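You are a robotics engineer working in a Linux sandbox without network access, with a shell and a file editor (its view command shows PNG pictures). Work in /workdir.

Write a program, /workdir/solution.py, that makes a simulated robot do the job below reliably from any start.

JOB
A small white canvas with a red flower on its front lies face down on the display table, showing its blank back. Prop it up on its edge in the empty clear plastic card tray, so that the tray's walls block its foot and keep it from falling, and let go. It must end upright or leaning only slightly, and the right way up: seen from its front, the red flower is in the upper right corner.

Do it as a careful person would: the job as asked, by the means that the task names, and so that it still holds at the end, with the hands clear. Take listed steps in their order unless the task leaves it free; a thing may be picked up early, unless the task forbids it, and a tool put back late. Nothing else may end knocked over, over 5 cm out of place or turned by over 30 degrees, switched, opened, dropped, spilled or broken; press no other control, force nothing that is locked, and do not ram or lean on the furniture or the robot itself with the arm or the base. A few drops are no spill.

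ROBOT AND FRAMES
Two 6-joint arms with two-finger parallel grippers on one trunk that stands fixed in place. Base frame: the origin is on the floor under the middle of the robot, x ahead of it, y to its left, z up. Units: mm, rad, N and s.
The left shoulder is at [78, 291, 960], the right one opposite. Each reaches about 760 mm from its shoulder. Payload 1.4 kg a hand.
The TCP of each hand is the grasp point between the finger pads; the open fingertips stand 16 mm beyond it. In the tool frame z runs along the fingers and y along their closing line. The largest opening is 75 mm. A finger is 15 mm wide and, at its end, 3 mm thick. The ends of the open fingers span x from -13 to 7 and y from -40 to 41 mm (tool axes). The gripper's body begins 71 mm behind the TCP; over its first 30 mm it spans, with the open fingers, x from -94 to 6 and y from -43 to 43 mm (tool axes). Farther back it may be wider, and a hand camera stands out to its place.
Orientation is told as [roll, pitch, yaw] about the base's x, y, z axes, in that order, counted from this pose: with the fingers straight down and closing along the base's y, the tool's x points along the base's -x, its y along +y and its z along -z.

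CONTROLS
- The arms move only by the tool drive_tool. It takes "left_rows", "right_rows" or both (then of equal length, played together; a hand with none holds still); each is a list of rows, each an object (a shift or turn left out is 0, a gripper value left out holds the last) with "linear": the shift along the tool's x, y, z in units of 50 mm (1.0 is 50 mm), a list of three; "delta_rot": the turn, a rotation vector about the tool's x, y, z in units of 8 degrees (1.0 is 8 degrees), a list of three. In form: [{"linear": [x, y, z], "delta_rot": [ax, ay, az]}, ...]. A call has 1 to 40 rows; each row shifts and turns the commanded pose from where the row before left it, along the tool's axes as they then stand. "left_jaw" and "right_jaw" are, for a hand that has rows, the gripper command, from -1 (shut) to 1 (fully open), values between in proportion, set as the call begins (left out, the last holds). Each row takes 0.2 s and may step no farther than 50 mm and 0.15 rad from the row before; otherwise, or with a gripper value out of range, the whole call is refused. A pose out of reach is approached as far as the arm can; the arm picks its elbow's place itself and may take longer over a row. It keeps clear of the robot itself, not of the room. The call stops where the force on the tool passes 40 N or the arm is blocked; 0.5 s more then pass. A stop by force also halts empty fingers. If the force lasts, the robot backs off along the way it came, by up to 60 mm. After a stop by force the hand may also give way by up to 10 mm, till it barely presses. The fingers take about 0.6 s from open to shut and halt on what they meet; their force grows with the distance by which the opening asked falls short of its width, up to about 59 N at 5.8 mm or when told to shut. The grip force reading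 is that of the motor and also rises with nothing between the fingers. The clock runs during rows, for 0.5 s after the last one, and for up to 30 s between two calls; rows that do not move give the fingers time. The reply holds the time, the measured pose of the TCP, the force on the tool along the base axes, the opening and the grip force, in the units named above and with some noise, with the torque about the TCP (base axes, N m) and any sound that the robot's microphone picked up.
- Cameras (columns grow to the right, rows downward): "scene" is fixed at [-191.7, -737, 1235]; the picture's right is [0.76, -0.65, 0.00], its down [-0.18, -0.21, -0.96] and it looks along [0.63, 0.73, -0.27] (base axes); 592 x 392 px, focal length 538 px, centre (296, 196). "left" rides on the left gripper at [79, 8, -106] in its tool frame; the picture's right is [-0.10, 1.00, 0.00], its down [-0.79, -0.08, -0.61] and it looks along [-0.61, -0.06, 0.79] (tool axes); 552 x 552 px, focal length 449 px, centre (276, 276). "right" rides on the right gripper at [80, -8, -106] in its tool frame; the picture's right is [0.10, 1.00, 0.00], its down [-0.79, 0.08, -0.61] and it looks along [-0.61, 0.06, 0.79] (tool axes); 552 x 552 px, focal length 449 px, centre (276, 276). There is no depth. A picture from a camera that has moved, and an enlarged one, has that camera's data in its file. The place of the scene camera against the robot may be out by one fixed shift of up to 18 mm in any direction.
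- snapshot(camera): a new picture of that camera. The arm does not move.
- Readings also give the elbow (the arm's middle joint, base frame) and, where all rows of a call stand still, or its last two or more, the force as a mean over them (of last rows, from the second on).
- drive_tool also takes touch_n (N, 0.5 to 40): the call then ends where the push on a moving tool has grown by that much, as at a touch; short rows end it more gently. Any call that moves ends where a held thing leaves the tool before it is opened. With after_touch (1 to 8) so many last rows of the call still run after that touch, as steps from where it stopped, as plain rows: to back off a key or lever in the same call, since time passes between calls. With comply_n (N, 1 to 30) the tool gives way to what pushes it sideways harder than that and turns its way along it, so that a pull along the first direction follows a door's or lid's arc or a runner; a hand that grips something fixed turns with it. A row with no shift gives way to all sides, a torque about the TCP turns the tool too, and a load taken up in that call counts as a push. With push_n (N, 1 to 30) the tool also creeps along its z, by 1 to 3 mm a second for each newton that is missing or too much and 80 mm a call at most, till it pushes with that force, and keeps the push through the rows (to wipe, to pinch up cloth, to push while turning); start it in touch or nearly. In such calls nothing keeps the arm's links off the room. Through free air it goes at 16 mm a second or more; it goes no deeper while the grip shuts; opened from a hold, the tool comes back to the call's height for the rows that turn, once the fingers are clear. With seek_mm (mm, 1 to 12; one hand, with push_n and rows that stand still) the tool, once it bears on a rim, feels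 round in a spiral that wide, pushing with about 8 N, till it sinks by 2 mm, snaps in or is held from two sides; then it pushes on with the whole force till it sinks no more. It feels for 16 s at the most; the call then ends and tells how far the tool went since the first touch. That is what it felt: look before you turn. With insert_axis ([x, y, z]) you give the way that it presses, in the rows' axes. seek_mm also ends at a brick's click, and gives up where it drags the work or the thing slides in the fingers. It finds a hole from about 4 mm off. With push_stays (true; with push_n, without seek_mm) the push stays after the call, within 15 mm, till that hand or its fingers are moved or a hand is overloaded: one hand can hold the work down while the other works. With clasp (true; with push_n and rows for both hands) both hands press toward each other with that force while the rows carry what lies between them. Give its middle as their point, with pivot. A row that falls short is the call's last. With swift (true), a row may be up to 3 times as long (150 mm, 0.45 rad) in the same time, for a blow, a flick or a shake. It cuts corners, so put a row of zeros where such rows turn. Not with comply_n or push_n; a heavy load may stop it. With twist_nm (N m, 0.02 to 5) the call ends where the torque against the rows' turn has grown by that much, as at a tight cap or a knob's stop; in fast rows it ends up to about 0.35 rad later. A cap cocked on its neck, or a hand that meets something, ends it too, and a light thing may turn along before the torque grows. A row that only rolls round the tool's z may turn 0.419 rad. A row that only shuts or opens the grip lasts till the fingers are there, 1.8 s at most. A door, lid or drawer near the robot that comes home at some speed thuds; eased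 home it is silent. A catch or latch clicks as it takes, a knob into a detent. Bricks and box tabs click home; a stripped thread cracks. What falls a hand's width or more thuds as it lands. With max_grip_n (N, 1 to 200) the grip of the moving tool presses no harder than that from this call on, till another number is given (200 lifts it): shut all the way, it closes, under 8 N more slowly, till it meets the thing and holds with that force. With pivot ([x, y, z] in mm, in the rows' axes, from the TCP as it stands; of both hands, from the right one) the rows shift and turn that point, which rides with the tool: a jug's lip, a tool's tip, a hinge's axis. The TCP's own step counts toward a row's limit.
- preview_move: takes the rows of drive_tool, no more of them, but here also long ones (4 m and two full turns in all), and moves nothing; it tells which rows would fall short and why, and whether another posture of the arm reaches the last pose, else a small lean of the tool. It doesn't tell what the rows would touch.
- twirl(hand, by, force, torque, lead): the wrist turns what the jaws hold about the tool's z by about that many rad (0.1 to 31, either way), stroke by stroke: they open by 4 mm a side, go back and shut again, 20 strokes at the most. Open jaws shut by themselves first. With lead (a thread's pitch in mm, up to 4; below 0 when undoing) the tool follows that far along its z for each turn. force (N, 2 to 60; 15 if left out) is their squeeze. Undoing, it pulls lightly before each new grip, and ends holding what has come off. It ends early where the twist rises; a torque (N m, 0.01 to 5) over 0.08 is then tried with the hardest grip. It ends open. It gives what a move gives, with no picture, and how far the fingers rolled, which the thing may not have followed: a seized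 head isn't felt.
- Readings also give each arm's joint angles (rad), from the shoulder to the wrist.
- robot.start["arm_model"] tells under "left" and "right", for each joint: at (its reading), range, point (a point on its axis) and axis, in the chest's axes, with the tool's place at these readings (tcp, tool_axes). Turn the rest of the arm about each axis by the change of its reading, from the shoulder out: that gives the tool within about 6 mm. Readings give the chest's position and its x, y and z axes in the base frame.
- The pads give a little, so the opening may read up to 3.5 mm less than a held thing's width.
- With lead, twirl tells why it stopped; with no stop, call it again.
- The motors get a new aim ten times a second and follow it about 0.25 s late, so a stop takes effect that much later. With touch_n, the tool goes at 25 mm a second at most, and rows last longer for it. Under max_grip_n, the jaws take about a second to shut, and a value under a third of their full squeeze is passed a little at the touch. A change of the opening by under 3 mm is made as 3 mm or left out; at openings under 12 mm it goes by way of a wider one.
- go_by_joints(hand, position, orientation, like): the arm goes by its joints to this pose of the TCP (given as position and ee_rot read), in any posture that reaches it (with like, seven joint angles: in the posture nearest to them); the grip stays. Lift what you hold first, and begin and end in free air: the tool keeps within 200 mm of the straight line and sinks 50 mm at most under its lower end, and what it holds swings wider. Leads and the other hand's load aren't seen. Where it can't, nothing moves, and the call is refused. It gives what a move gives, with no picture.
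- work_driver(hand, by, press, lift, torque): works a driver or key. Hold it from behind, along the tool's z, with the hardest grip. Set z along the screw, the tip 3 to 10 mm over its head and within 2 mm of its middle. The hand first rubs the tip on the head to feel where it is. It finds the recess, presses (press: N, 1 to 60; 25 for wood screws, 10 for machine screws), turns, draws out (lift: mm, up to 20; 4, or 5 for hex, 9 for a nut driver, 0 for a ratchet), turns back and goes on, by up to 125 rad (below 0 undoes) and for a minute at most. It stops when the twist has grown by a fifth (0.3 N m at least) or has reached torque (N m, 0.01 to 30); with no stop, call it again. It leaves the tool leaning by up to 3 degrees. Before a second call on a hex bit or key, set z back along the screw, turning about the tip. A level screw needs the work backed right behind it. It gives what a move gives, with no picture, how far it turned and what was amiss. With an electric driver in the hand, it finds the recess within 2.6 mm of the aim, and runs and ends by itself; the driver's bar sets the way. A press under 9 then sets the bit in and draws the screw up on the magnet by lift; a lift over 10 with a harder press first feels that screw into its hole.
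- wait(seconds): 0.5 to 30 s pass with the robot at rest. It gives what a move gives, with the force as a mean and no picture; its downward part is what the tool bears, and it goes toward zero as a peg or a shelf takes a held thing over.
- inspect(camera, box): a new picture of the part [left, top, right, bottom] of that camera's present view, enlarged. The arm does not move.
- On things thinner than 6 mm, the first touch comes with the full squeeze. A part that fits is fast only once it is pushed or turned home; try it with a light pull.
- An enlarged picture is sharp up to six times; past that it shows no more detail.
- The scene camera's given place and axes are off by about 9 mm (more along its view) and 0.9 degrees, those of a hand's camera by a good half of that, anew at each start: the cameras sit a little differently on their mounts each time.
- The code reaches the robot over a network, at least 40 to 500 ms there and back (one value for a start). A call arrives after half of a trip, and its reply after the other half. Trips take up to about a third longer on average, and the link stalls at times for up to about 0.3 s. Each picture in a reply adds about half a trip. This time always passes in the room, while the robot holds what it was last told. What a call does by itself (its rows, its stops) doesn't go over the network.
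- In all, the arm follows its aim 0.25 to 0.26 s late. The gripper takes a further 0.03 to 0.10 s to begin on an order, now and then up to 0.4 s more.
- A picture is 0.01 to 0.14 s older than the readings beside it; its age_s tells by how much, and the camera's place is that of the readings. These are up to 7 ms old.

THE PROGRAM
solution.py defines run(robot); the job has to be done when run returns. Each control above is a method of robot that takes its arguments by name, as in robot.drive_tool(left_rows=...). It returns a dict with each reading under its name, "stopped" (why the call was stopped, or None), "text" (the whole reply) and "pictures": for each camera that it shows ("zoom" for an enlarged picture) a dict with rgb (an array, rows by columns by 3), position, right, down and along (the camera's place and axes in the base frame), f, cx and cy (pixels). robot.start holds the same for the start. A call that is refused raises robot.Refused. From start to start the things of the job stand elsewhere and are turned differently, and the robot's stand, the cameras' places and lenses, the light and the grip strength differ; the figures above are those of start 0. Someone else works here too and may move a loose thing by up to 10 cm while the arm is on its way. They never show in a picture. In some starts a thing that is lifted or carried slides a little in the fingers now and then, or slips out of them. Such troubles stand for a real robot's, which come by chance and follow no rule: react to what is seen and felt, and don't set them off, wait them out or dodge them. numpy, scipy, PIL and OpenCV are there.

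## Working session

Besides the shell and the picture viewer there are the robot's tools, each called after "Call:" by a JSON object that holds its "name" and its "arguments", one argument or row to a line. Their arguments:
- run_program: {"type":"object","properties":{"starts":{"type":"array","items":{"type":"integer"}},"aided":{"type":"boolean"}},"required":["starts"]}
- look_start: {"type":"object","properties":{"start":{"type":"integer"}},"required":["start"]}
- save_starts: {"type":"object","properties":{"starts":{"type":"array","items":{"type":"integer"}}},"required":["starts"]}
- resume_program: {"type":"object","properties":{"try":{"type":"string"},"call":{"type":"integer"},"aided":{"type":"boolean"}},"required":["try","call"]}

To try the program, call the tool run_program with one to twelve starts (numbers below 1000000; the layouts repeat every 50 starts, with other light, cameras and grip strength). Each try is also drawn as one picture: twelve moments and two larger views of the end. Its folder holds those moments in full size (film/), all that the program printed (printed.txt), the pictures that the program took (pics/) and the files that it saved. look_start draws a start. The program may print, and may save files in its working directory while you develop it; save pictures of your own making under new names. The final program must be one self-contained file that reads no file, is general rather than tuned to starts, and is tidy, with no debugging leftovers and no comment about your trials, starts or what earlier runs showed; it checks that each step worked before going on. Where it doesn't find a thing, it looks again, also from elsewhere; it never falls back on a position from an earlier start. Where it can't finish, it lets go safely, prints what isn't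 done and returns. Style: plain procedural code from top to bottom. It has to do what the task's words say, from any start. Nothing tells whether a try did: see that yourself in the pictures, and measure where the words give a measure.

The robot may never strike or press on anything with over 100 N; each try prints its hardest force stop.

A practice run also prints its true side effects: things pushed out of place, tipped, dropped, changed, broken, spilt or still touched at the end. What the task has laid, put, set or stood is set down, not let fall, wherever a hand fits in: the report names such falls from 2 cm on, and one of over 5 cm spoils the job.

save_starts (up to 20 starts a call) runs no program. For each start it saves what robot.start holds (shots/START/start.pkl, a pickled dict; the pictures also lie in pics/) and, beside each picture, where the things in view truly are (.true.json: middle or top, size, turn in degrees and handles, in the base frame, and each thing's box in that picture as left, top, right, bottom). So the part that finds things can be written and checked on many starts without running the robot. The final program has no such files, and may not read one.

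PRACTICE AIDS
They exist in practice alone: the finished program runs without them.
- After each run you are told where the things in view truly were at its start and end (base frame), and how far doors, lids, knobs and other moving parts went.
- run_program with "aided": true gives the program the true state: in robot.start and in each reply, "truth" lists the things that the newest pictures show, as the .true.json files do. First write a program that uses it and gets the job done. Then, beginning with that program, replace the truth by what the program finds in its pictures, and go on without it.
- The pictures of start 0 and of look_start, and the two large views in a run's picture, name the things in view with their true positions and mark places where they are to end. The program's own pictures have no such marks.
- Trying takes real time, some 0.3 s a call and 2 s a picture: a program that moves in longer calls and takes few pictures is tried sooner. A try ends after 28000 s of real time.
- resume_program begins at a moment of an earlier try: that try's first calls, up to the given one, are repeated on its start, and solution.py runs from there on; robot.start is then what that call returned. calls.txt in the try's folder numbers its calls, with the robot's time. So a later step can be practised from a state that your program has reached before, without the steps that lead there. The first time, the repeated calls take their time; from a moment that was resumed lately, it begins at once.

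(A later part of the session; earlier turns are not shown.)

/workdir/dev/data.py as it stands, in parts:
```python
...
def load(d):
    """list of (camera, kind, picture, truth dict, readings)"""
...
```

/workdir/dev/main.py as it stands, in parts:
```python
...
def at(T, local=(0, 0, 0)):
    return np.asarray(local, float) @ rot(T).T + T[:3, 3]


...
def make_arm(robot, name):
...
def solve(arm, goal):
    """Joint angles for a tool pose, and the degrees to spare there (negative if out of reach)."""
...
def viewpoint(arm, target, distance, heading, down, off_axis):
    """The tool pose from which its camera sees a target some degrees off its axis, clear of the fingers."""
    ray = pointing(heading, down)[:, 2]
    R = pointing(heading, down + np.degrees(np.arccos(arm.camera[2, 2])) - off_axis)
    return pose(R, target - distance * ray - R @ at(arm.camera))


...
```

```bash
cd /workdir; cut -c1-190 runs/020_start0/trace.txt | tail -n +1 | sed 's/  */ /g'
```

```text
 0 0.0 > survey
 1 2.1 go l [ 380. 350. 1000.] err [1.7 1.3 0.3] 0.3deg spare 28 w74.9 C=[592, 81, 752] y180.0 t90
 2 4.5 go r [ 471.5 -82.6 1010.7] err [ 3.1 3.7 -0.2] 0.5deg spare 6 w74.9 C=[592, 81, 752] y180.0 t90
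 3 4.5 FIT C [598.5 80.1 749.1 hx0.1 upy- t0.9] score 2.00 moved 4.9/0.9 | C=[592, 81, 752] y180.0 t90 T=[629, -49, 785] y13.0 t0
 3 4.5 level [597.9 75.9 752.5 hx0.1 upy- t0.0] tilt [-0.9 0.1 -0. ] offset [0. 0. 6.2]
 3 4.5 EDGE [554.9 75.9 740.0 hx0.0 upz+ t0.0] inset 43.0
 3 4.5 > find_tray
 4 4.5 FIT T [637.1 -53.9 737.3 hx13.4 upz+ t0.9] score 1.54 moved 3.6/2.8 | C=[592, 81, 752] y180.0 t90 T=[629, -49, 785] y13.0 t0
 5 12.4 go r [ 380. -350. 1000.] err [-0.7 0.5 -0.2] 0.3deg spare 29 w74.9 C=[592, 81, 752] y180.0 t90
 5 12.4 > draw_over_edge
 5 12.4 > look_from_near
 5 12.4 chose [489.7 87.2 844.7 hx170.0 upz- t34.3]
 6 17.1 go l [489.7 87.2 844.7] err [-2.3 -0.5 -2.3] 0.4deg spare 29 w74.9 C=[592, 81, 752] y180.0 t90
 7 17.1 FIT C [590.5 81.7 763.2 hx0.2 upy- t0.9] score 1.97 moved 21.2/1.0 | C=[592, 81, 752] y180.0 t90 T=[629, -49, 785] y13.0 t0
 7 17.1 level [589.3 82.2 752.5 hx0.2 upy- t0.0] tilt [0.4 0.9 0. ] offset [ 0. 0. -9.1]
 7 17.1 EDGE [545.9 82.1 740.0 hx0.5 upz+ t0.0] inset 43.4
 7 17.1 > pull
 7 17.1 chose (35, 0)
 8 24.0 jaw l 0 -> 0.0 C=[592, 81, 752] y180.0 t90
 9 26.9 go l [657.7 94.8 801.9] err [ 0.2 -0.2 1.5] 0.3deg spare 19 w0.0 C=[592, 81, 752] y180.0 t90
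 10 28.8 go l [657.7 94.8 766.9] err [-1.1 -1.7 0.2] 0.4deg spare 19 w0.0 C=[592, 81, 752] y180.0 t90
 11 31.1 go l [629.3 94.5 766.9] err [ 2.3 -0.4 0.3] 0.3deg spare 24 w0.0 C=[578, 81, 752] y-179.0 t90
 12 33.3 go l [629.3 94.5 826.9] err [-0. -0.3 -3.7] 0.2deg spare 23 w0.0 C=[578, 81, 752] y-179.0 t90
 13 35.8 jaw l 75 -> 74.9 C=[578, 81, 752] y-179.0 t90
 13 35.8 > look_from_near
 13 35.8 chose [457.7 93.2 844.7 hx170.0 upz- t34.3]
 14 38.4 go l [457.7 93.2 844.7] err [0.7 0.1 0.7] 0.5deg spare 27 w74.9 C=[578, 81, 752] y-179.0 t90
 15 38.4 FIT C [575.2 81.7 753.6 hx1.7 upy- t0.2] score 1.99 moved 7.5/1.7 | C=[578, 81, 752] y-179.0 t90 T=[629, -49, 785] y13.0 t0
 15 38.4 level [575.1 82.0 752.5 hx1.7 upy- t0.0] tilt [0.5 0.9 0. ] offset [ 0. 0. -10.1]
 15 38.4 EDGE [546.4 81.7 740.0 hx0.5 upz+ t0.0] inset 28.7
 15 38.4 > pull
 15 38.4 chose (35, 0)
 16 45.3 jaw l 0 -> 0.0 C=[578, 81, 752] y-179.0 t90
 17 48.5 go l [643.3 94.6 801.9] err [-0.3 -1. 1.8] 0.3deg spare 22 w0.0 C=[578, 81, 752] y-179.0 t90
 18 50.3 go l [643.3 94.6 766.9] err [ 2. -0.3 2.9] 0.2deg spare 22 w0.0 C=[578, 81, 752] y-179.0 t90
 19 52.6 go l [623.4 94.4 766.9] err [1.5 1.1 0.5] 0.3deg spare 24 w0.0 C=[573, 80, 752] y-178.0 t90
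 20 54.9 go l [623.4 94.4 826.9] err [-0.4 -0.4 -1.8] 0.3deg spare 24 w0.0 C=[573, 80, 752] y-178.0 t90
 21 57.4 jaw l 75 -> 74.9 C=[573, 80, 752] y-178.0 t90
 21 57.4 > look_from_near
 21 57.4 chose [458.2 93.2 844.7 hx170.0 upz- t34.3]
 22 60.0 go l [458.2 93.2 844.7] err [-1.4 1.2 -0.4] 0.4deg spare 27 w74.9 C=[573, 80, 752] y-178.0 t90
 23 60.0 FIT C [568.9 82.9 751.1 hx2.7 upy- t0.3] score 2.00 moved 3.0/2.7 | C=[573, 80, 752] y-178.0 t90 T=[629, -49, 785] y13.0 t0
 23 60.0 level [569.3 82.7 752.5 hx2.7 upy- t0.0] tilt [0.4 0.7 0. ] offset [ 0. 0. -9.1]
 23 60.0 EDGE [545.9 82.5 740.0 hx0.5 upz+ t0.0] inset 23.4
 23 60.0 > start_watching
 23 60.0 chose [526.4 271.0 958.5 hx105.0 upz- t30.3]
 24 65.4 go l [526.4 271. 958.5] err [0.2 2.4 0.2] 0.2deg spare 9 w74.9 C=[573, 80, 752] y-178.0 t90
 25 65.4 FIT C [577.0 87.3 751.8 hx2.9 upy- t0.2] score 1.98 moved 10.0/5.1 | C=[573, 80, 752] y-178.0 t90 T=[629, -49, 785] y13.0 t0
 26 65.4 FIT C [577.5 85.8 750.5 hx2.6 upy- t0.4] score 2.00 moved 2.0/0.6 | C=[573, 80, 752] y-178.0 t90 T=[629, -49, 785] y13.0 t0
 26 65.4 level [578.5 87.0 752.5 hx2.6 upy- t0.0] tilt [0.7 0.4 0. ] offset [ 0. 0. -6.3]
 26 65.4 > find_tray
 27 65.4 FIT T [634.3 -40.1 742.2 hx12.9 upz+ t0.5] score 0.83 moved 5.2/3.2 | C=[573, 80, 752] y-178.0 t90 T=[629, -49, 785] y13.0 t0
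 27 65.4 > pick_up
 27 65.4 chose 0
 28 75.0 go r [457.3 57.6 827.5] err [-0.9 -0.7 1.4] 0.7deg spare 10 w74.9 C=[573, 80, 752] y-178.0 t90
 29 75.0 FIT C [574.5 80.1 762.9 hx2.5 upy- t0.4] score 1.68 moved 36.2/2.5 | C=[573, 80, 752] y-178.0 t90 T=[629, -49, 785] y13.0 t0
 30 78.4 go r [480. 108.7 752.5] err [-0.2 -0.5 0.9] 0.3deg spare 18 w74.9 C=[573, 80, 752] y-178.0 t90
 31 79.9 jaw r 60 -> 60.1 C=[573, 80, 752] y-178.0 t90
 32 81.5 go r [515. 110.3 752.5] err [ 1.4 -0.6 1.6] 0.5deg spare 14 w60.1 C=[573, 80, 752] y-178.0 t90
 33 83.0 jaw r 37 -> 37.0 C=[573, 80, 752] y-178.0 t90
 34 84.6 go r [535. 111.2 752.5] err [ 0.6 -0.3 -0.9] 0.2deg spare 11 w37.0 C=[573, 80, 752] y-178.0 t90
 35 86.5 jaw r 0 -> 24.4 C=[573, 80, 753] y-178.0 t90
 36 87.8 > stand_up
 37 94.2 go r [562.2 97.2 859.1] err [ -2.2 -2.9 -11.6] 2.0deg spare 24 w24.4 C=[590, 88, 815] y-178.0 t10
 38 94.2 FIT C [594.0 94.2 816.3 hx2.9 upz+ t9.9] score 1.59 moved 9.0/8.6 | C=[590, 88, 815] y-178.0 t10 T=[629, -49, 785] y13.0 t0
 38 94.2 held h 6.6 tcp in canvas [-38.8 -0. 25. ] dip -8.6 corr [-0.8 -0.3 0.7] [ 3.6 5.5 -5. ]
 38 94.2 flower [-6.6 12.5 29.8]
 39 97.8 go r [565.8 97.4 838. ] err [-0.9 -0.8 -5.3] 1.3deg spare 13 w24.4 C=[602, 89, 806] y-178.0 t1
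 40 99.0 go r [565.8 97.4 838. ] err [-0.9 -0.8 -4.6] 1.0deg spare 13 w24.4 C=[602, 89, 807] y-178.0 t1
 41 100.3 go r [565.8 97.4 838. ] err [-1. -0.5 -4.8] 1.0deg spare 13 w24.4 C=[602, 89, 807] y-178.0 t1
 42 101.6 go r [565.8 97.4 838. ] err [-0.3 -0.1 -1.2] 0.1deg spare 13 w24.4 C=[603, 90, 811] y-178.0 t0
 43 101.6 FIT C [606.8 96.4 812.1 hx2.2 upz+ t0.0] score 1.67 moved 3.7/0.4 | C=[603, 90, 811] y-178.0 t0 T=[629, -49, 785] y13.0 t0
 43 101.6 held h 11.0 tcp in canvas [-41.2 -0. 24.7] dip -8.6 corr [-0.8 -0.3 0.3] [ 3.8 3.1 -5. ]
 43 101.6 > set_down
 44 105.3 go r [563.4 97.3 822.7] err [1.6 0.9 3.6] 0.9deg spare 11 w24.4 C=[604, 93, 802] y-178.0 t1
 45 105.3 FIT C [607.0 99.8 802.5 hx2.2 upz+ t0.0] score 1.71 moved 0.8/0.3 | C=[604, 93, 802] y-178.0 t1 T=[629, -49, 785] y13.0 t0
 45 105.3 held h 0.8 tcp in canvas [-41.8 -0. 24.2] dip -8.6 corr [-0.8 -0.3 0. ] [ 3.8 2.8 -5. ]
 45 105.3 > plan_placing
 45 105.3 chose (0, 0, 0, 25)
 45 105.3 > take_again
 46 109.2 jaw r 52 -> 52.5 C=[604, 94, 801] y-178.0 t0
 47 112.6 go r [588. 99.1 830. ] err [2.4 2.7 7.8] 1.4deg spare 15 w52.5 C=[604, 94, 801] y-178.0 t0
 48 113.9 go r [588. 99.1 830. ] err [ 1.7 -0.2 3.5] 0.5deg spare 15 w52.5 C=[604, 94, 801] y-178.0 t0
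 49 116.2 jaw r 0 -> 24.4 C=[604, 95, 801] y-178.0 t0
 50 117.4 > set_into_tray
 51 120.7 go r [588.4 97.6 946.2] err [ 0. -0.7 -10.3] 1.3deg spare 10 w24.4 C=[603, 94, 906] y-178.0 t1
 52 121.9 go r [588.4 97.6 946.2] err [-0.3 0.5 -5.3] 0.5deg spare 10 w24.4 C=[604, 95, 911] y-178.0 t1
 53 123.1 go r [588.4 97.6 946.2] err [-0.4 0.4 -5.2] 0.6deg spare 10 w24.4 C=[603, 95, 911] y-178.0 t1
 54 124.4 go r [588.4 97.6 946.2] err [ 0.3 1.2 -2.6] 0.3deg spare 10 w24.4 C=[604, 96, 914] y-178.0 t0
 55 124.4 FIT C [607.0 99.6 914.3 hx1.5 upz+ t1.0] score 1.43 moved 3.7/2.0 | C=[604, 96, 914] y-178.0 t0 T=[629, -49, 785] y13.0 t0
 55 124.4 held h 112.8 tcp in canvas [-18.2 -0.3 29.3] dip 25.5 corr [ 0.9 -0.2 -0.8] [ 3.8 2.1 -5. ]
 56 129.3 go r [594.6 -54.5 942.9] err [ 0.6 -1.9 0.5] 0.5deg spare 27 w24.4 C=[609, -55, 916] y-167.0 t2
 57 130.6 go r [594.7 -54.5 942.9] err [-1. 2.2 1.5] 0.5deg spare 27 w24.4 C=[608, -52, 916] y-166.0 t1
 58 130.6 FIT C [614.0 -53.4 914.7 hx13.0 upz+ t3.3] score 1.53 moved 6.3/3.1 | C=[608, -52, 916] y-166.0 t1 T=[629, -49, 785] y13.0 t0
 58 130.6 held h 111.6 tcp in canvas [-20.4 -0.3 29. ] dip 24.4 corr [ 3.7 0.5 -1.2] [ 5.5 -5.2 -5.1]
 59 133.7 go r [592.6 -55. 942.7] err [-1. -1.5 -0.2] 0.2deg spare 28 w24.4 C=[605, -50, 915] y-166.0 t4
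 60 133.7 FIT C [611.8 -51.3 912.7 hx16.5 upz+ t3.3] score 1.30 moved 0.9/4.9 | C=[605, -50, 915] y-166.0 t4 T=[629, -49, 785] y13.0 t0
 60 133.7 held h 110.4 tcp in canvas [-21.2 -0.3 29.4] dip 24.1 corr [6.9 1.4 2.3] [ 6.2 -7.8 -5.2]
 61 137.1 go r [591.7 -55.2 943. ] err [-0.8 -1.2 2.8] 0.5deg spare 27 w24.4 C=[605, -50, 920] y-169.0 t7
 62 137.1 FIT C [610.8 -49.8 916.6 hx12.9 upz+ t2.8] score 1.30 moved 1.6/3.0 | C=[605, -50, 920] y-169.0 t7 T=[629, -49, 785] y13.0 t0
 62 137.1 held h 115.0 tcp in canvas [-20.8 -0.3 29.2] dip 24.4 corr [9.8 2. 1.9] [ 6.2 -7.7 -5.2]
 63 140.0 go r [592.2 -55.1 942.8] err [-0.7 0.2 0. ] 0.2deg spare 27 w24.4 C=[606, -50, 917] y-169.0 t10
 64 140.0 FIT C [611.6 -48.6 912.9 hx9.1 upz+ t3.2] score 1.22 moved 1.5/5.2 | C=[606, -50, 917] y-169.0 t10 T=[629, -49, 785] y13.0 t0
 64 140.0 held h 110.4 tcp in canvas [-21.4 -0.3 29.6] dip 24.2 corr [13.1 2.4 -2.1] [ 6. -6.7 -5.2]
 65 140.0 > find_tray
 66 140.0 FIT T [631.2 -40.3 741.8 hx12.5 upz+ t0.4] score 0.74 moved 6.0/3.5 | C=[606, -50, 917] y-169.0 t10 T=[629, -49, 785] y13.0 t0
 67 145.7 go r [591.5 -55.2 907.3] err [-0.3 -0.2 0.3] 0.2deg spare 29 w24.4 C=[605, -50, 882] y-165.0 t13
 68 147.4 go r [604. -52.4 906.8] err [ 0.8 -0.7 2.3] 0.3deg spare 29 w24.4 C=[623, -45, 886] y-162.0 t17
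 69 148.7 go r [604. -52.4 906.8] err [-0.9 -0.4 -1.4] 0.3deg spare 29 w24.4 C=[622, -47, 883] y-163.0 t17
 70 148.7 FIT C [627.2 -43.3 883.6 hx17.0 upz+ t16.7] score 1.53 moved 5.4/13.5 | C=[622, -47, 883] y-163.0 t17 T=[629, -49, 785] y13.0 t0
 70 148.7 held h 73.2 tcp in canvas [-21.4 -0.3 26. ] dip 24.9 corr [ 0.1 -0.6 0. ] [ 4.1 1. -5.7]
 71 152.3 go r [604.7 -52.2 903.2] err [-1. -1.4 -2.2] 0.6deg spare 28 w24.4 C=[622, -49, 877] y-167.0 t9
 72 153.6 go r [604.7 -52.2 903.2] err [ 0.8 -1.7 0.5] 0.4deg spare 28 w24.4 C=[624, -49, 880] y-167.0 t9
 73 153.6 FIT C [627.9 -42.7 881.3 hx12.9 upz+ t9.8] score 1.55 moved 5.9/1.8 | C=[624, -49, 880] y-167.0 t9 T=[629, -49, 785] y13.0 t0
 73 153.6 held h 71.6 tcp in canvas [-20.1 -0.3 26.3] dip 25.1 corr [-1.7 -1. 0.1] [ 2.7 7.3 -5.7]
 74 156.7 go r [605.8 -51.9 903.7] err [ 0.3 -1.2 0.2] 0.2deg spare 28 w24.4 C=[626, -54, 881] y-168.0 t9
 75 156.7 FIT C [630.6 -49.4 881.5 hx12.4 upz+ t9.5] score 1.64 moved 2.1/0.6 | C=[626, -54, 881] y-168.0 t9 T=[629, -49, 785] y13.0 t0
 75 156.7 held h 72.2 tcp in canvas [-20.6 -0.3 26.2] dip 25.1 corr [-1.1 -0.9 0. ] [ 3.2 5.1 -5.7]
 76 163.1 go r [612.8 -50.3 869.8] err [ 6.1 3. 14.2] 2.9deg spare 28 w24.4 C=[635, -47, 860] y-167.0 t3
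 77 163.1 FIT C [638.5 -37.7 861.6 hx11.8 upz+ t1.2] score 1.52 moved 5.4/2.0 | C=[635, -47, 860] y-167.0 t3 T=[626, -50, 785] y12.0 t0
 77 163.1 held h 58.9 tcp in canvas [-20.6 -0.2 23. ] dip 24.5 corr [-2.4 -1.2 -1.4] [ 1.9 10.5 -5.6]
 78 167.2 go r [617.6 -42. 897.1] err [ 0.9 -1.4 0.8] 0.5deg spare 27 w24.4 C=[635, -48, 870] y-167.0 t3
 79 168.7 go r [605.9 -51.9 900.4] err [-0.1 -0.4 -1.5] 0.6deg spare 28 w24.4 C=[625, -56, 871] y-166.0 t6
 80 168.7 FIT C [628.9 -49.9 871.5 hx14.0 upz+ t5.6] score 1.57 moved 8.5/3.4 | C=[625, -56, 871] y-166.0 t6 T=[626, -50, 785] y12.0 t0
 80 168.7 held h 65.2 tcp in canvas [-20.2 -0.3 29.6] dip 21.3 corr [-1.9 -1.1 -0.1] [ 2.8 6.8 -5.6]
 81 171.8 go r [605.2 -52.1 907. ] err [-0. 0.5 0.3] 0.2deg spare 27 w24.4 C=[627, -54, 881] y-167.0 t10
 82 171.8 FIT C [630.7 -48.1 881.6 hx12.5 upz+ t9.4] score 1.64 moved 2.8/0.4 | C=[627, -54, 881] y-167.0 t10 T=[626, -50, 785] y12.0 t0
 82 171.8 held h 72.4 tcp in canvas [-21. -0.3 29.5] dip 21.3 corr [-1.6 -1. -0.4] [ 3.4 4.2 -5.6]
 83 178.3 go r [612.4 -50.5 873.1] err [-0.1 0.3 0.7] 0.3deg spare 29 w24.4 C=[627, -49, 844] y-166.0 t2
 84 178.3 FIT C [630.5 -42.3 845.0 hx12.8 upz+ t0.0] score 1.49 moved 3.7/0.9 | C=[627, -49, 844] y-166.0 t2 T=[626, -50, 785] y13.0 t0
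 84 178.3 held h 43.4 tcp in canvas [-19.6 -0.3 28.7] dip 21.1 corr [-0.8 -0.8 -0.6] [ 2.7 7.1 -5.6]
 85 182.0 go r [616.7 -49.5 844.3] err [ 1.1 0.9 -0.1] 0.1deg spare 29 w24.4 C=[633, -50, 814] y-166.0 t1
 86 182.0 FIT C [636.9 -44.8 814.2 hx13.7 upz+ t0.0] score 1.58 moved 1.5/0.9 | C=[633, -50, 814] y-166.0 t1 T=[629, -50, 785] y14.0 t0
 86 182.0 held h 13.1 tcp in canvas [-19.5 -0.3 30. ] dip 21.4 corr [-0.9 -0.8 0.2] [ 3. 6. -5.6]
 86 182.0 > set_down
 87 185.5 go r [616.8 -49.4 831.1] err [1.1 1.4 3.7] 0.7deg spare 29 w24.4 C=[634, -51, 805] y-167.0 t2
 88 185.5 FIT C [638.4 -46.0 804.9 hx13.9 upz+ t0.0] score 1.63 moved 3.1/0.8 | C=[634, -51, 805] y-167.0 t2 T=[631, -50, 785] y14.0 t0
 88 185.5 held h 3.5 tcp in canvas [-20.1 -0.3 30. ] dip 21.7 corr [-0.8 -0.8 0.9] [ 3.7 2.8 -5.7]
 88 185.5 > release
 89 188.9 jaw r 42 -> 42.6 C=[634, -50, 804] y-167.0 t0
 90 192.0 go r [568.9 -63.9 889.8] err [3.7 3.1 8.8] 1.8deg spare 25 w42.6 C=[634, -50, 804] y-167.0 t0
 91 193.8 go r [510.2 -78.9 938.4] err [ 4.3 3.6 10.8] 2.1deg spare 21 w42.6 C=[634, -50, 804] y-167.0 t0
 92 195.7 jaw r 75 -> 74.9 C=[634, -50, 804] y-167.0 t0
 93 195.7 end cpu 33.895028923 C=[634, -50, 804] y-167.0 t0 T=[631, -50, 785] y14.0 t0
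```

View /workdir/runs/020_start0/film.png

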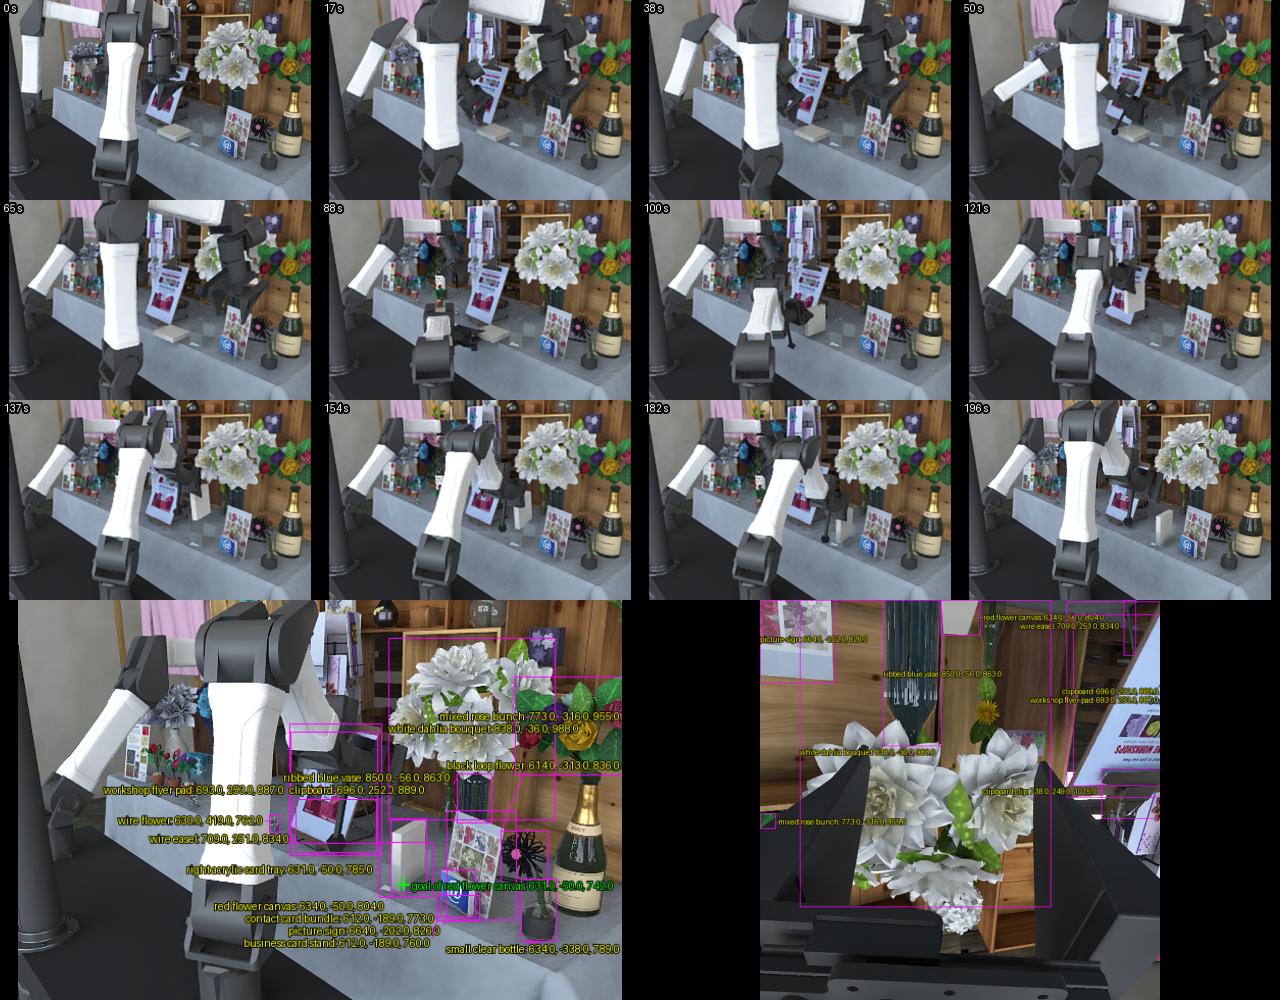

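```bash
cd /workdir/dev; python show.py 020_0 58 64 70 77 88 T66; cd ..; tail -n +30 runs/020_start2/trace.txt | cut -c1-170 | sed 's/  */ /g' | grep -v "^ *File\|^ *~\|^ *try" | head -70; grep -v "^ *File\|^ *~\|^ *try" runs/020_start3/trace.txt | tail -22 | cut -c1-200
```

```text
 15 33.7 EDGE [594.3 73.8 740.0 hx-2.0 upz+ t0.0] inset 22.8
 15 33.7 > start_watching
 15 33.7 chose [555.8 285.6 938.0 hx105.0 upz- t35.4]
 16 38.4 go l [555.8 285.6 938. ] err [-0.5 1.1 0.9] 0.2deg spare 5 w74.9 C=[622, 82, 752] y-179.0 t90
 17 38.4 FIT C [625.1 83.7 754.0 hx-0.1 upy- t1.5] score 1.95 moved 11.0/87.9 | C=[622, 82, 752] y-179.0 t90 T=[656, -46, 785] y158.0 t0
 18 38.4 FIT C [625.0 83.2 753.5 hx-0.1 upy- t1.6] score 2.00 moved 0.7/0.1 | C=[622, 82, 752] y-179.0 t90 T=[656, -46, 785] y158.0 t0
 18 38.4 level [619.9 84.0 752.5 hx-0.1 upy- t0.0] tilt [ 2.3 1.5 -0. ] offset [ 0. 0. -6.8]
 18 38.4 > find_tray
 19 38.4 FIT T [652.6 -44.6 740.4 hx157.4 upz+ t0.7] score 1.40 moved 59.3/53.4 | C=[622, 82, 752] y-179.0 t90 T=[656, -46, 785] y158.0 t0
 19 38.4 > pick_up
 19 38.4 chose -10
 20 46.6 go r [507.7 47.1 827.5] err [-1.8 2.5 -1.1] 0.2deg spare 14 w74.9 C=[622, 82, 752] y-179.0 t90
 21 46.6 FIT C [620.4 80.2 743.2 hx-0.2 upy- t0.6] score 1.85 moved 15.4/80.2 | C=[622, 82, 752] y-179.0 t90 T=[656, -46, 785] y158.0 t0
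 22 49.6 go r [523.7 100.7 752.5] err [-1.6 1.2 -0. ] 0.2deg spare 16 w74.9 C=[622, 82, 752] y-179.0 t90
 23 50.6 jaw r 60 -> 60.0 C=[622, 82, 752] y-179.0 t90
 24 52.2 go r [558.2 106.7 752.5] err [-0.2 -0.4 1.7] 0.5deg spare 11 w60.0 C=[622, 82, 752] y-179.0 t90
 25 53.4 jaw r 37 -> 37.2 C=[622, 82, 753] y-179.0 t90
 26 54.8 go r [577.9 110.2 752.5] err [-0.1 0.5 1.4] 0.4deg spare 7 w36.9 C=[624, 81, 752] y-180.0 t90
 27 56.3 jaw r 0 -> 24.3 C=[625, 81, 753] y179.0 t90
 28 57.3 > stand_up
 29 63.1 go r [605. 95.5 859.1] err [ -1.4 -1.3 -11.6] 2.0deg spare 16 w24.3 C=[648, 91, 814] y-179.0 t3
 30 63.1 FIT C [649.3 82.5 804.0 hx4.9 upz+ t7.1] score 1.29 moved 20.1/7.6 | C=[648, 91, 814] y-179.0 t3 T=[656, -46, 785] y158.0 t0
 30 63.1 held h 1.7 tcp in canvas [-45.6 0. 43.8] dip -8.6 corr [-4. -0.4 5.1] [ 0.1 -7. 7.3]
 30 63.1 flower [-7.7 12.5 35.7]
 31 66.0 go r [601.4 95.5 856.8] err [-0.5 1.3 0.3] 0.6deg spare 13 w24.3 C=[648, 99, 824] y176.0 t5
 32 66.0 FIT C [644.6 102.0 825.4 hx-4.4 upz+ t5.2] score 1.33 moved 13.6/7.0 | C=[648, 99, 824] y176.0 t5 T=[656, -46, 785] y158.0 t0
 32 66.0 held h 21.3 tcp in canvas [-44.9 0. 30. ] dip -10.3 corr [ 0.9 -0.5 0.4] [ 0.2 -0.9 7.3]
 33 68.9 go r [602.1 95.5 843. ] err [ 0.1 -1.9 -5.3] 0.8deg spare 15 w24.3 C=[647, 94, 806] y-179.0 t1
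 34 70.1 go r [602.1 95.5 843. ] err [-1.7 -0.1 -5.6] 0.9deg spare 15 w24.3 C=[647, 94, 805] y-179.0 t1
 35 71.1 go r [602.1 95.5 843. ] err [-0.1 -1.5 -3.4] 0.2deg spare 15 w24.3 C=[647, 95, 808] y-179.0 t1
 36 72.1 go r [602.1 95.5 843. ] err [-1.3 1. -2.1] 0.3deg spare 15 w24.3 C=[647, 95, 807] y-179.0 t1
 37 72.1 FIT C [643.3 98.7 809.2 hx-0.3 upz+ t0.0] score 1.45 moved 3.6/0.8 | C=[647, 95, 807] y-179.0 t1 T=[656, -46, 785] y158.0 t0
 37 72.1 held h 7.6 tcp in canvas [-42.8 0. 31.3] dip -10.6 corr [ 0.3 -0.5 0.1] [0.2 2. 7.3]
 38 74.7 go r [604.3 95.5 844.3] err [-0.7 -1.6 -3.3] 0.4deg spare 15 w24.3 C=[648, 93, 809] y-179.0 t1
 39 75.7 go r [604.3 95.5 844.3] err [-0.3 -1.1 -3.1] 0.6deg spare 15 w24.3 C=[648, 93, 808] y-179.0 t1
 40 76.6 go r [604.3 95.5 844.3] err [ 0.3 -0.5 -2.1] 0.3deg spare 15 w24.3 C=[649, 94, 810] y-179.0 t1
 41 76.6 FIT C [645.7 96.7 811.5 hx0.3 upz+ t0.0] score 1.46 moved 2.4/0.5 | C=[649, 94, 810] y-179.0 t1 T=[656, -46, 785] y158.0 t0
 41 76.6 held h 10.3 tcp in canvas [-41.1 0. 30.6] dip -10.5 corr [ 0.6 -0.5 0.4] [0.2 3.3 7.3]
 41 76.6 > set_down
 42 79.9 go r [605.9 95.5 828.6] err [1.4 0.1 4.2] 0.4deg spare 14 w24.3 C=[653, 93, 803] y-179.0 t1
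 43 79.9 FIT C [649.1 96.9 804.7 hx-0.3 upz+ t0.0] score 1.54 moved 2.7/0.1 | C=[653, 93, 803] y-179.0 t1 T=[656, -46, 785] y158.0 t0
 43 79.9 held h 3.3 tcp in canvas [-41.6 0. 28.3] dip -10.4 corr [ 0.5 -0.5 0.4] [0.2 4.6 7.3]
 44 82.7 go r [605.5 95.5 821.3] err [ 0.8 2.7 11.1] 1.4deg spare 14 w24.3 C=[653, 93, 802] y-179.0 t1
 45 82.7 FIT C [648.8 96.7 803.9 hx-0.3 upz+ t0.0] score 1.54 moved 2.3/0.5 | C=[653, 93, 802] y-179.0 t1 T=[656, -46, 785] y158.0 t0
 45 82.7 held h 2.0 tcp in canvas [-42. 0. 29.1] dip -10.6 corr [ 0.2 -0.5 0.1] [0.2 2.9 7.3]
 45 82.7 > plan_placing
 45 82.7 chose (1, 0, 0, 20)
 45 82.7 > take_again
 46 86.0 jaw r 52 -> 51.7 C=[653, 94, 801] y-179.0 t0
 47 89.0 go r [629.8 96.8 830.1] err [ 3.3 3.2 13.7] 1.8deg spare 8 w51.7 C=[653, 94, 801] y-179.0 t0
 48 90.1 go r [629.8 96.8 830.1] err [1.1 2. 6.2] 1.0deg spare 8 w51.7 C=[653, 94, 801] y-179.0 t0
 49 91.1 go r [629.8 96.8 830.1] err [1.8 1.7 4.5] 0.4deg spare 8 w51.7 C=[653, 94, 801] y-179.0 t0
 50 92.2 go r [629.8 96.8 830.1] err [ 0.6 -0.2 0.8] 0.6deg spare 8 w51.7 C=[653, 94, 801] y-179.0 t0
 51 94.2 jaw r 0 -> 24.7 C=[653, 94, 801] y-179.0 t1
 52 95.2 > set_into_tray
 53 97.6 go r [630.3 96.2 943.2] err [-1.2 -2.6 -7.6] 1.1deg spare 3 w24.7 C=[652, 92, 906] y-179.0 t1
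 54 98.6 go r [630.3 96.2 943.2] err [-2.2 -0.7 -6.8] 1.0deg spare 3 w24.7 C=[652, 92, 906] y-179.0 t1
 55 99.5 go r [630.3 96.2 943.2] err [ 0.7 -1.2 5.2] 0.2deg spare 3 w24.7 C=[653, 94, 918] y-179.0 t1
 56 100.5 go r [630.3 96.2 943.2] err [-1.9 -0.3 -2.6] 0.7deg spare 3 w24.7 C=[652, 93, 912] y-179.0 t1
 57 100.5 FIT C [655.1 79.2 895.2 hx9.6 upz+ t4.5] score 0.77 moved 24.1/10.4 | C=[652, 93, 912] y-179.0 t1 T=[656, -46, 785] y158.0 t0
 57 100.5 held h 93.3 tcp in canvas [-26.2 -0.2 45.7] dip 20.8 corr [-3.6 -0.3 9.7] [ 0.2 -14.8 7.5]
 58 105.8 go r [622.6 96.4 959.2] err [ -41.9 -42.8 -115.1] 16.7deg spare -16 w24.3 C=[601, 62, 811] y169.0 t13
 59 107.1 go r [622.6 96.4 959.2] err [ -45.5 -43.2 -118.7] 17.5deg spare -16 w24.3 C=[598, 62, 809] y169.0 t12
 60 108.1 go r [622.6 96.4 959.2] err [ -45.3 -43.2 -119.3] 18.1deg spare -16 w24.3 C=[598, 63, 808] y169.0 t12
 61 109.1 go r [622.6 96.4 959.2] err [ -47.5 -43.2 -121.7] 18.2deg spare -16 w24.3 C=[596, 62, 807] y169.0 t11
 62 110.2 go r [622.6 96.4 959.2] err [ -49.1 -43. -123.3] 18.8deg spare -16 w24.3 C=[596, 62, 806] y170.0 t11
 63 110.2 FIT C [596.1 31.0 776.4 hx3.7 upz+ t16.2] score 1.00 moved 15.4/7.7 | C=[596, 62, 806] y170.0 t11 T=[656, -46, 785] y158.0 t0
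 63 110.2 held h -30.3 tcp in canvas [-26.8 -0.3 61.6] dip 26.8 corr [-2.4 0.7 14.2] [ 0.4 -22.6 9.7]
 64 115.4 go r [622. 96.5 975.1] err [-192.4 -198.3 -235.1] 70.1deg spare -117 w24.3 C=[459, -85, 714] y-152.0 t54
 65 116.6 go r [622. 96.5 975.1] err [-187.1 -191.8 -227.1] 67.9deg spare -117 w24.3 C=[465, -80, 723] y-152.0 t54
 18  46.0    go l [465.4  -6.3 847.8] err [-2.6 -1.1 -0.5] 0.7deg spare 24 w74.9  C=[568, -17, 752] y-179.0 t90
 19  46.0    FIT C [570.8 -13.8 753.5 hx1.4 upy- t0.1] score 1.96 moved 3.2/6.6 |  C=[568, -17, 752] y-179.0 t90 T=[611, -166, 785] y-167.0 t0
 19  46.0    level [570.8 -13.9 752.5 hx1.4 upy- t0.0] tilt [-0.7 -2.1  0. ] offset [-0.  -0.  12.5]
 19  46.0    EDGE [552.4 -13.9 740.0 hx-0.0 upz+ t0.0] inset 18.5
 19  46.0  > start_watching
 19  46.0   chose [343.9 24.4 988.0 hx155.0 upz- t30.2]
 20  50.5   go l [343.9  24.4 988. ] err [-1.6  2.3  1.5] 0.4deg spare 28 w74.9  C=[568, -17, 752] y-179.0 t90
 21  50.5   FIT C [570.0 -10.4 752.3 hx1.4 upy- t0.6] score 1.99 moved 3.6/1.5 |  C=[568, -17, 752] y-179.0 t90 T=[611, -166, 785] y-167.0 t0
 22  50.5   FIT C [571.2 -10.7 751.2 hx1.2 upy- t0.4] score 2.00 moved 1.7/0.3 |  C=[568, -17, 752] y-179.0 t90 T=[611, -166, 785] y-167.0 t0
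 22  50.5   level [572.5 -11.6 752.5 hx1.2 upy- t0.0] tilt [-0.9 -2.4  0. ] offset [-0.  -0.  12.4]
 22  50.5   > find_tray
 23  50.5    FIT T [615.3 -162.1 740.8 hx-167.7 upz+ t0.5] score 1.31 moved 3.4/0.5 |  C=[568, -17, 752] y-179.0 t90 T=[611, -166, 785] y-167.0 t0
 23  50.5  > pick_up
 23  50.5   chose 10
 24  58.7  Traceback (most recent call last):
    pick_up(right, scene)
    go(arm, moved(outlook, 70 * Z), outlook, pace=30)
    drive(arm, rows + [{}])
    raise Setback(reply['stopped'] or f'the {arm.name} arm fell short')
<run_path>.Setback: the right arm fell short

 24  58.7  end cpu 7.568344189  C=[568, -17, 752] y-179.0 t90 T=[611, -166, 785] y-167.0 t0
```

View /tmp/a.png

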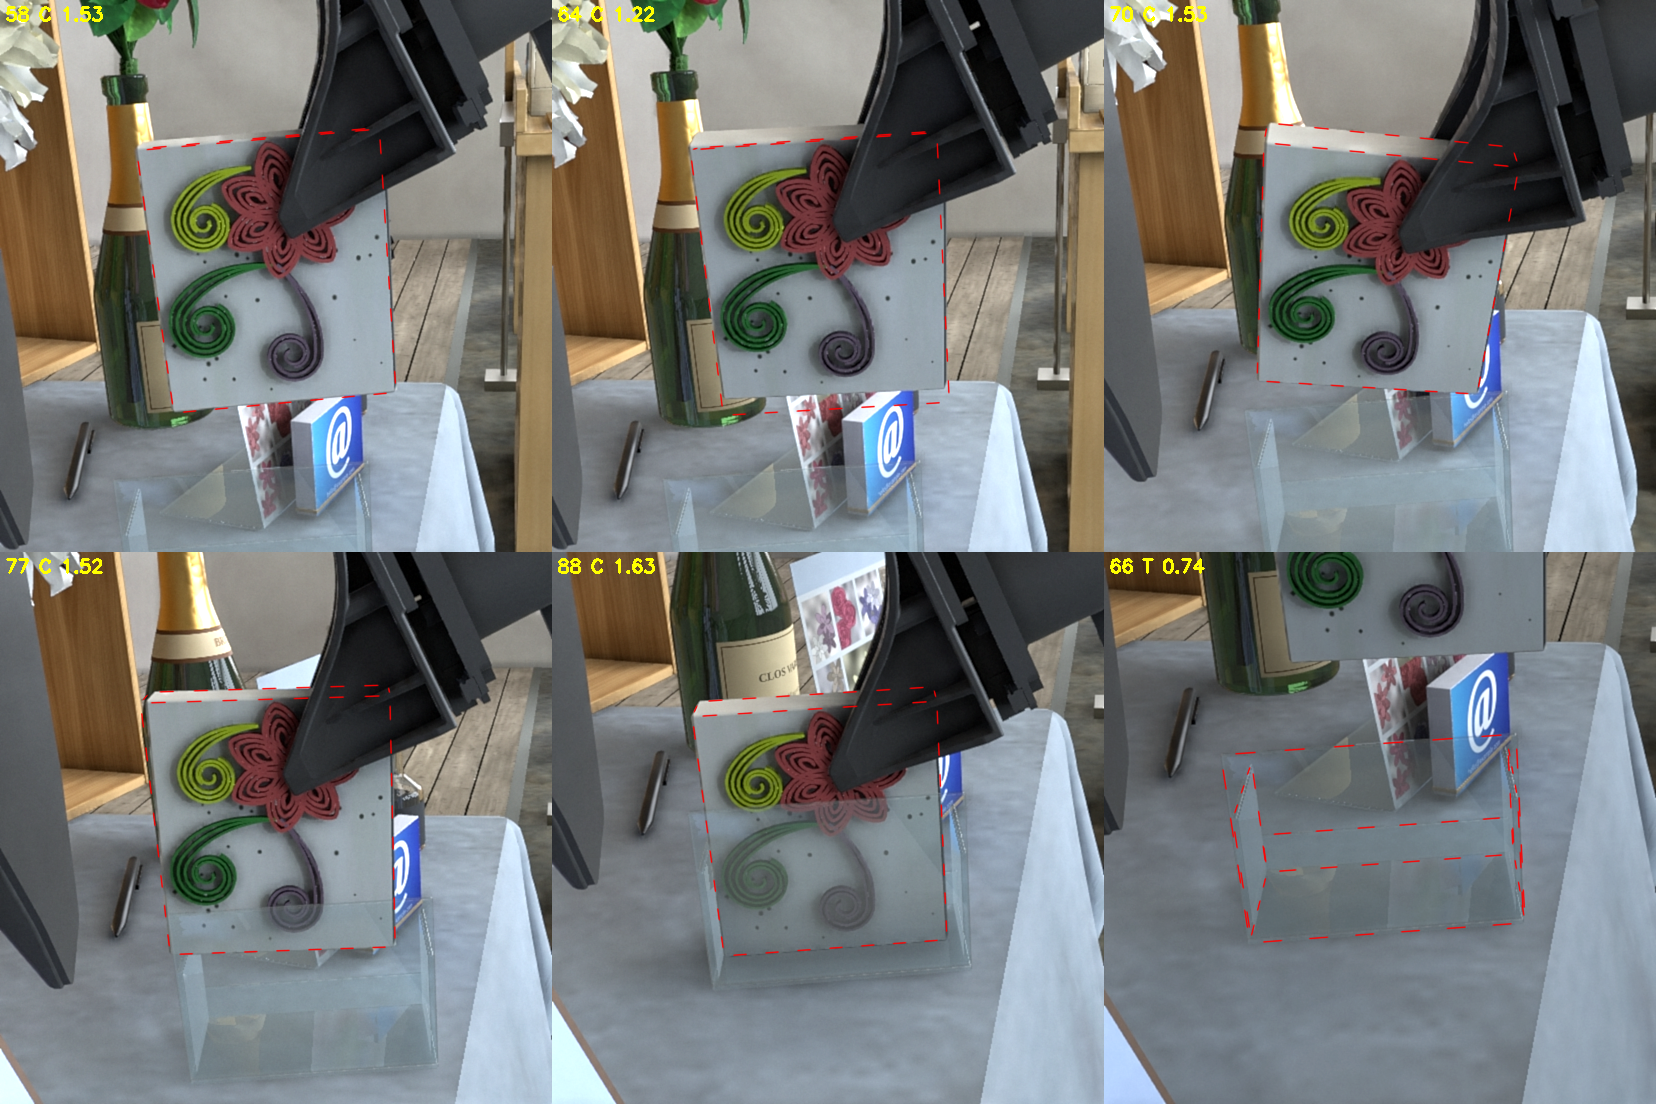

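```bash
cd /workdir/dev; python show.py 020_2 30 32 45 57 T19 17 -s
```

```text
(no output)
```

View /tmp/a.png

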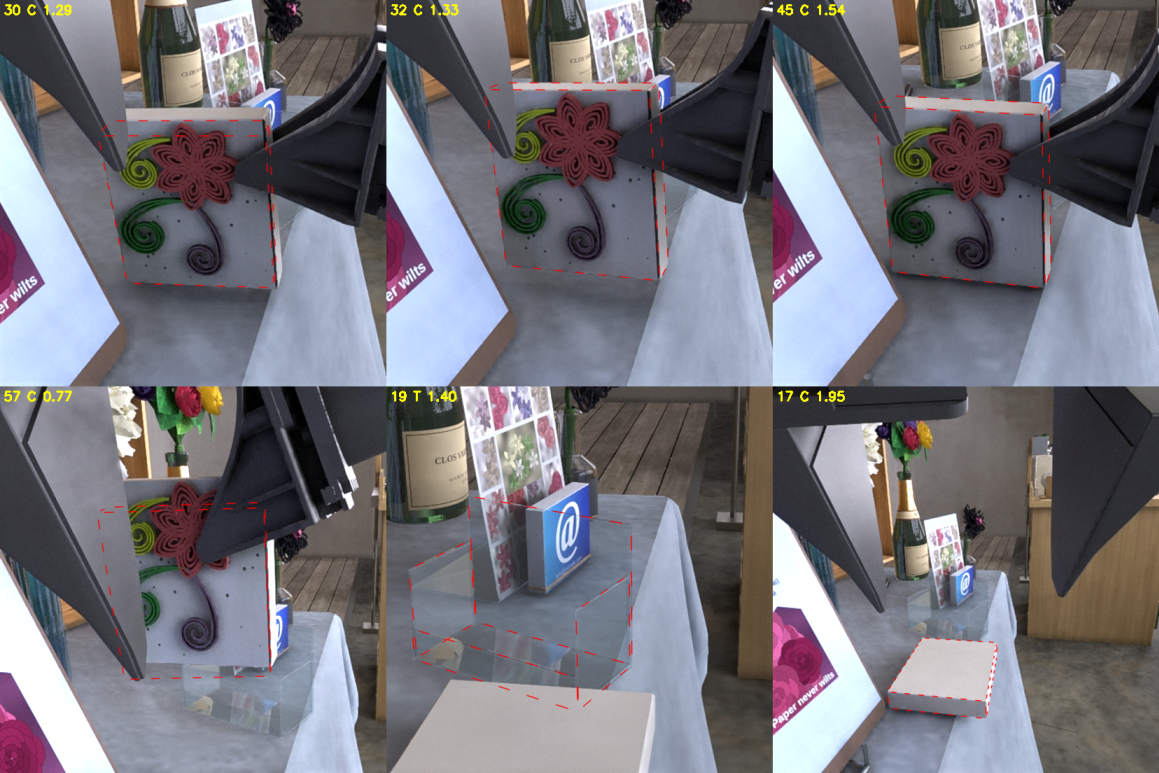

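```bash
cd /workdir/dev; cat > plan2.py <<'E'
from main import *; import pickle,time
np.set_printoptions(precision=2,suppress=True,linewidth=200)
st=pickle.load(open('/workdir/shots/3/start.pkl','rb'))
arm=make_arm(SimpleNamespace(start=st),'left')
print(arm.limits, arm.straight, at(arm.camera))
for tg in ([600,90,850],[650,90,850],[600,-10,850],[650,-10,850],[611,-166,825],[629,-49,825],[751,-10,825],[751,-110,825]):
  print(tg)
  for d,dn in ((400,20),(400,30),(500,20),(500,30),(580,25)):
    o=f'  d{d} down{dn}:'
    for h in range(-85,-24,10):
        T=viewpoint(arm,np.array(tg,float),d,h,dn,8); q,s=solve(arm,T); o+=f' {h}:{s:4.0f}'
    print(o)
E
python plan2.py
```

```text
[[-2.58 -1.54  0.03 -1.54  0.03 -2.06]
 [ 3.02  2.06  3.05  1.54  3.11  2.06]] 0.24040943885509258 [  82.11    8.41 -103.76]
[600, 90, 850]
  d400 down20: -85: -36 -75:   4 -65:  22 -55:  30 -45:  25 -35:  21 -25:  19
  d400 down30: -85: -50 -75: -16 -65:  11 -55:  21 -45:  26 -35:  29 -25:  29
  d500 down20: -85: -69 -75: -29 -65:   6 -55:  22 -45:  24 -35:  20 -25:  17
  d500 down30: -85: -76 -75: -42 -65: -15 -55:   7 -45:  17 -35:  23 -25:  26
  d580 down25: -85: -92 -75: -59 -65: -45 -55:  -3 -45:   8 -35:  14 -25:  19
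[650, 90, 850]
  d400 down20: -85: -73 -75: -35 -65:  14 -55:  24 -45:  29 -35:  25 -25:  23
  d400 down30: -85: -82 -75: -50 -65:  -7 -55:  14 -45:  20 -35:  24 -25:  26
  d500 down20: -85: -91 -75: -46 -65:   0 -55:  22 -45:  28 -35:  22 -25:  20
  d500 down30: -85: -97 -75: -66 -65: -34 -55:   3 -45:  16 -35:  24 -25:  28
  d580 down25: -85:-110 -75: -76 -65: -37 -55:  -4 -45:  11 -35:  20 -25:  25
[600, -10, 850]
  d400 down20: -85: -16 -75:  15 -65:  24 -55:  29 -45:  25 -35:  23 -25:  23
  d400 down30: -85: -45 -75:  -4 -65:  15 -55:  21 -45:  25 -35:  26 -25:  26
  d500 down20: -85: -43 -75:   1 -65:  22 -55:  28 -45:  22 -35:  19 -25:  20
  d500 down30: -85: -63 -75: -31 -65:   4 -55:  17 -45:  24 -35:  28 -25:  28
  d580 down25: -85: -74 -75: -36 -65:  -3 -55:  11 -45:  20 -35:  25 -25:  25
[650, -10, 850]
  d400 down20: -85: -66 -75:  -8 -65:  17 -55:  25 -45:  30 -35:  27 -25:  27
  d400 down30: -85: -80 -75: -49 -65:   0 -55:  13 -45:  19 -35:  21 -25:  21
  d500 down20: -85: -75 -75: -29 -65:  17 -55:  28 -45:  26 -35:  22 -25:  22
  d500 down30: -85: -89 -75: -52 -65: -13 -55:  13 -45:  22 -35:  25 -25:  25
  d580 down25: -85: -94 -75: -52 -65: -13 -55:  12 -45:  23 -35:  27 -25:  27
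[611, -166, 825]
  d400 down20: -85: -42 -75:  13 -65:  22 -55:  27 -45:  29 -35:  29 -25:  26
  d400 down30: -85: -73 -75: -41 -65:   7 -55:  13 -45:  16 -35:  15 -25:  12
  d500 down20: -85: -23 -75:  17 -65:  27 -55:  27 -45:  24 -35:  24 -25:  28
  d500 down30: -85: -65 -75: -17 -65:  13 -55:  20 -45:  22 -35:  22 -25:  18
  d580 down25: -85: -52 -75:   3 -65:  22 -55:  29 -45:  28 -35:  28 -25:  28
[629, -49, 825]
  d400 down20: -85: -39 -75:  12 -65:  23 -55:  29 -45:  27 -35:  25 -25:  26
  d400 down30: -85: -64 -75: -30 -65:  11 -55:  18 -45:  22 -35:  24 -25:  23
  d500 down20: -85: -49 -75:   9 -65:  24 -55:  27 -45:  22 -35:  20 -25:  21
  d500 down30: -85: -70 -75: -18 -65:  10 -55:  21 -45:  26 -35:  28 -25:  27
  d580 down25: -85: -73 -75: -29 -65:   8 -55:  23 -45:  27 -35:  24 -25:  25
[751, -10, 825]
  d400 down20: -85:-120 -75: -93 -65: -58 -55:  11 -45:  19 -35:  23 -25:  25
  d400 down30: -85:-129 -75:-108 -65: -86 -55: -62 -45: -22 -35:   6 -25:   8
  d500 down20: -85:-122 -75: -85 -65: -25 -55:  17 -45:  26 -35:  29 -25:  27
  d500 down30: -85:-131 -75:-102 -65: -70 -55: -22 -45:  10 -35:  16 -25:  18
  d580 down25: -85:-133 -75: -96 -65: -48 -55:  10 -45:  22 -35:  28 -25:  30
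[751, -110, 825]
  d400 down20: -85:-126 -75:-101 -65: -72 -55:   7 -45:  15 -35:  18 -25:  17
  d400 down30: -85:-137 -75:-118 -65: -99 -55: -83 -45: -69 -35: -63 -25: -65
  d500 down20: -85:-119 -75: -82 -65: -12 -55:  18 -45:  25 -35:  28 -25:  27
  d500 down30: -85:-132 -75:-105 -65: -76 -55: -42 -45:   5 -35:  10 -25:   9
  d580 down25: -85:-127 -75: -89 -65: -33 -55:  13 -45:  22 -35:  25 -25:  25
```

```bash
cd /workdir; grep "FIT T" runs/020_start*/trace.txt | cut -c1-220; cd dev; python show.py 020_3 T4 T4p T23 -s
```

```text
runs/020_start0/trace.txt:  4   4.5    FIT T [637.1 -53.9 737.3 hx13.4 upz+ t0.9] score 1.54 moved 3.6/2.8 |  C=[592, 81, 752] y180.0 t90 T=[629, -49, 785] y13.0 t0
runs/020_start0/trace.txt: 27  65.4    FIT T [634.3 -40.1 742.2 hx12.9 upz+ t0.5] score 0.83 moved 5.2/3.2 |  C=[573, 80, 752] y-178.0 t90 T=[629, -49, 785] y13.0 t0
runs/020_start0/trace.txt: 66 140.0    FIT T [631.2 -40.3 741.8 hx12.5 upz+ t0.4] score 0.74 moved 6.0/3.5 |  C=[606, -50, 917] y-169.0 t10 T=[629, -49, 785] y13.0 t0
runs/020_start2/trace.txt:  4   4.4    FIT T [654.9 -42.0 743.4 hx158.8 upz+ t0.6] score 1.27 moved 6.5/1.3 |  C=[643, 81, 752] y180.0 t90 T=[656, -46, 785] y158.0 t0
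runs/020_start2/trace.txt: 19  38.4    FIT T [652.6 -44.6 740.4 hx157.4 upz+ t0.7] score 1.40 moved 59.3/53.4 |  C=[622, 82, 752] y-179.0 t90 T=[656, -46, 785] y158.0 t0
runs/020_start3/trace.txt:  4   4.2    FIT T [685.8 -183.9 740.3 hx92.2 upz+ t1.4] score 0.81 moved 73.0/68.2 |  C=[592, -19, 752] y180.0 t90 T=[611, -166, 785] y-167.0 t0
runs/020_start3/trace.txt: 23  50.5    FIT T [615.3 -162.1 740.8 hx-167.7 upz+ t0.5] score 1.31 moved 3.4/0.5 |  C=[568, -17, 752] y-179.0 t90 T=[611, -166, 785] y-167.0 t0
```

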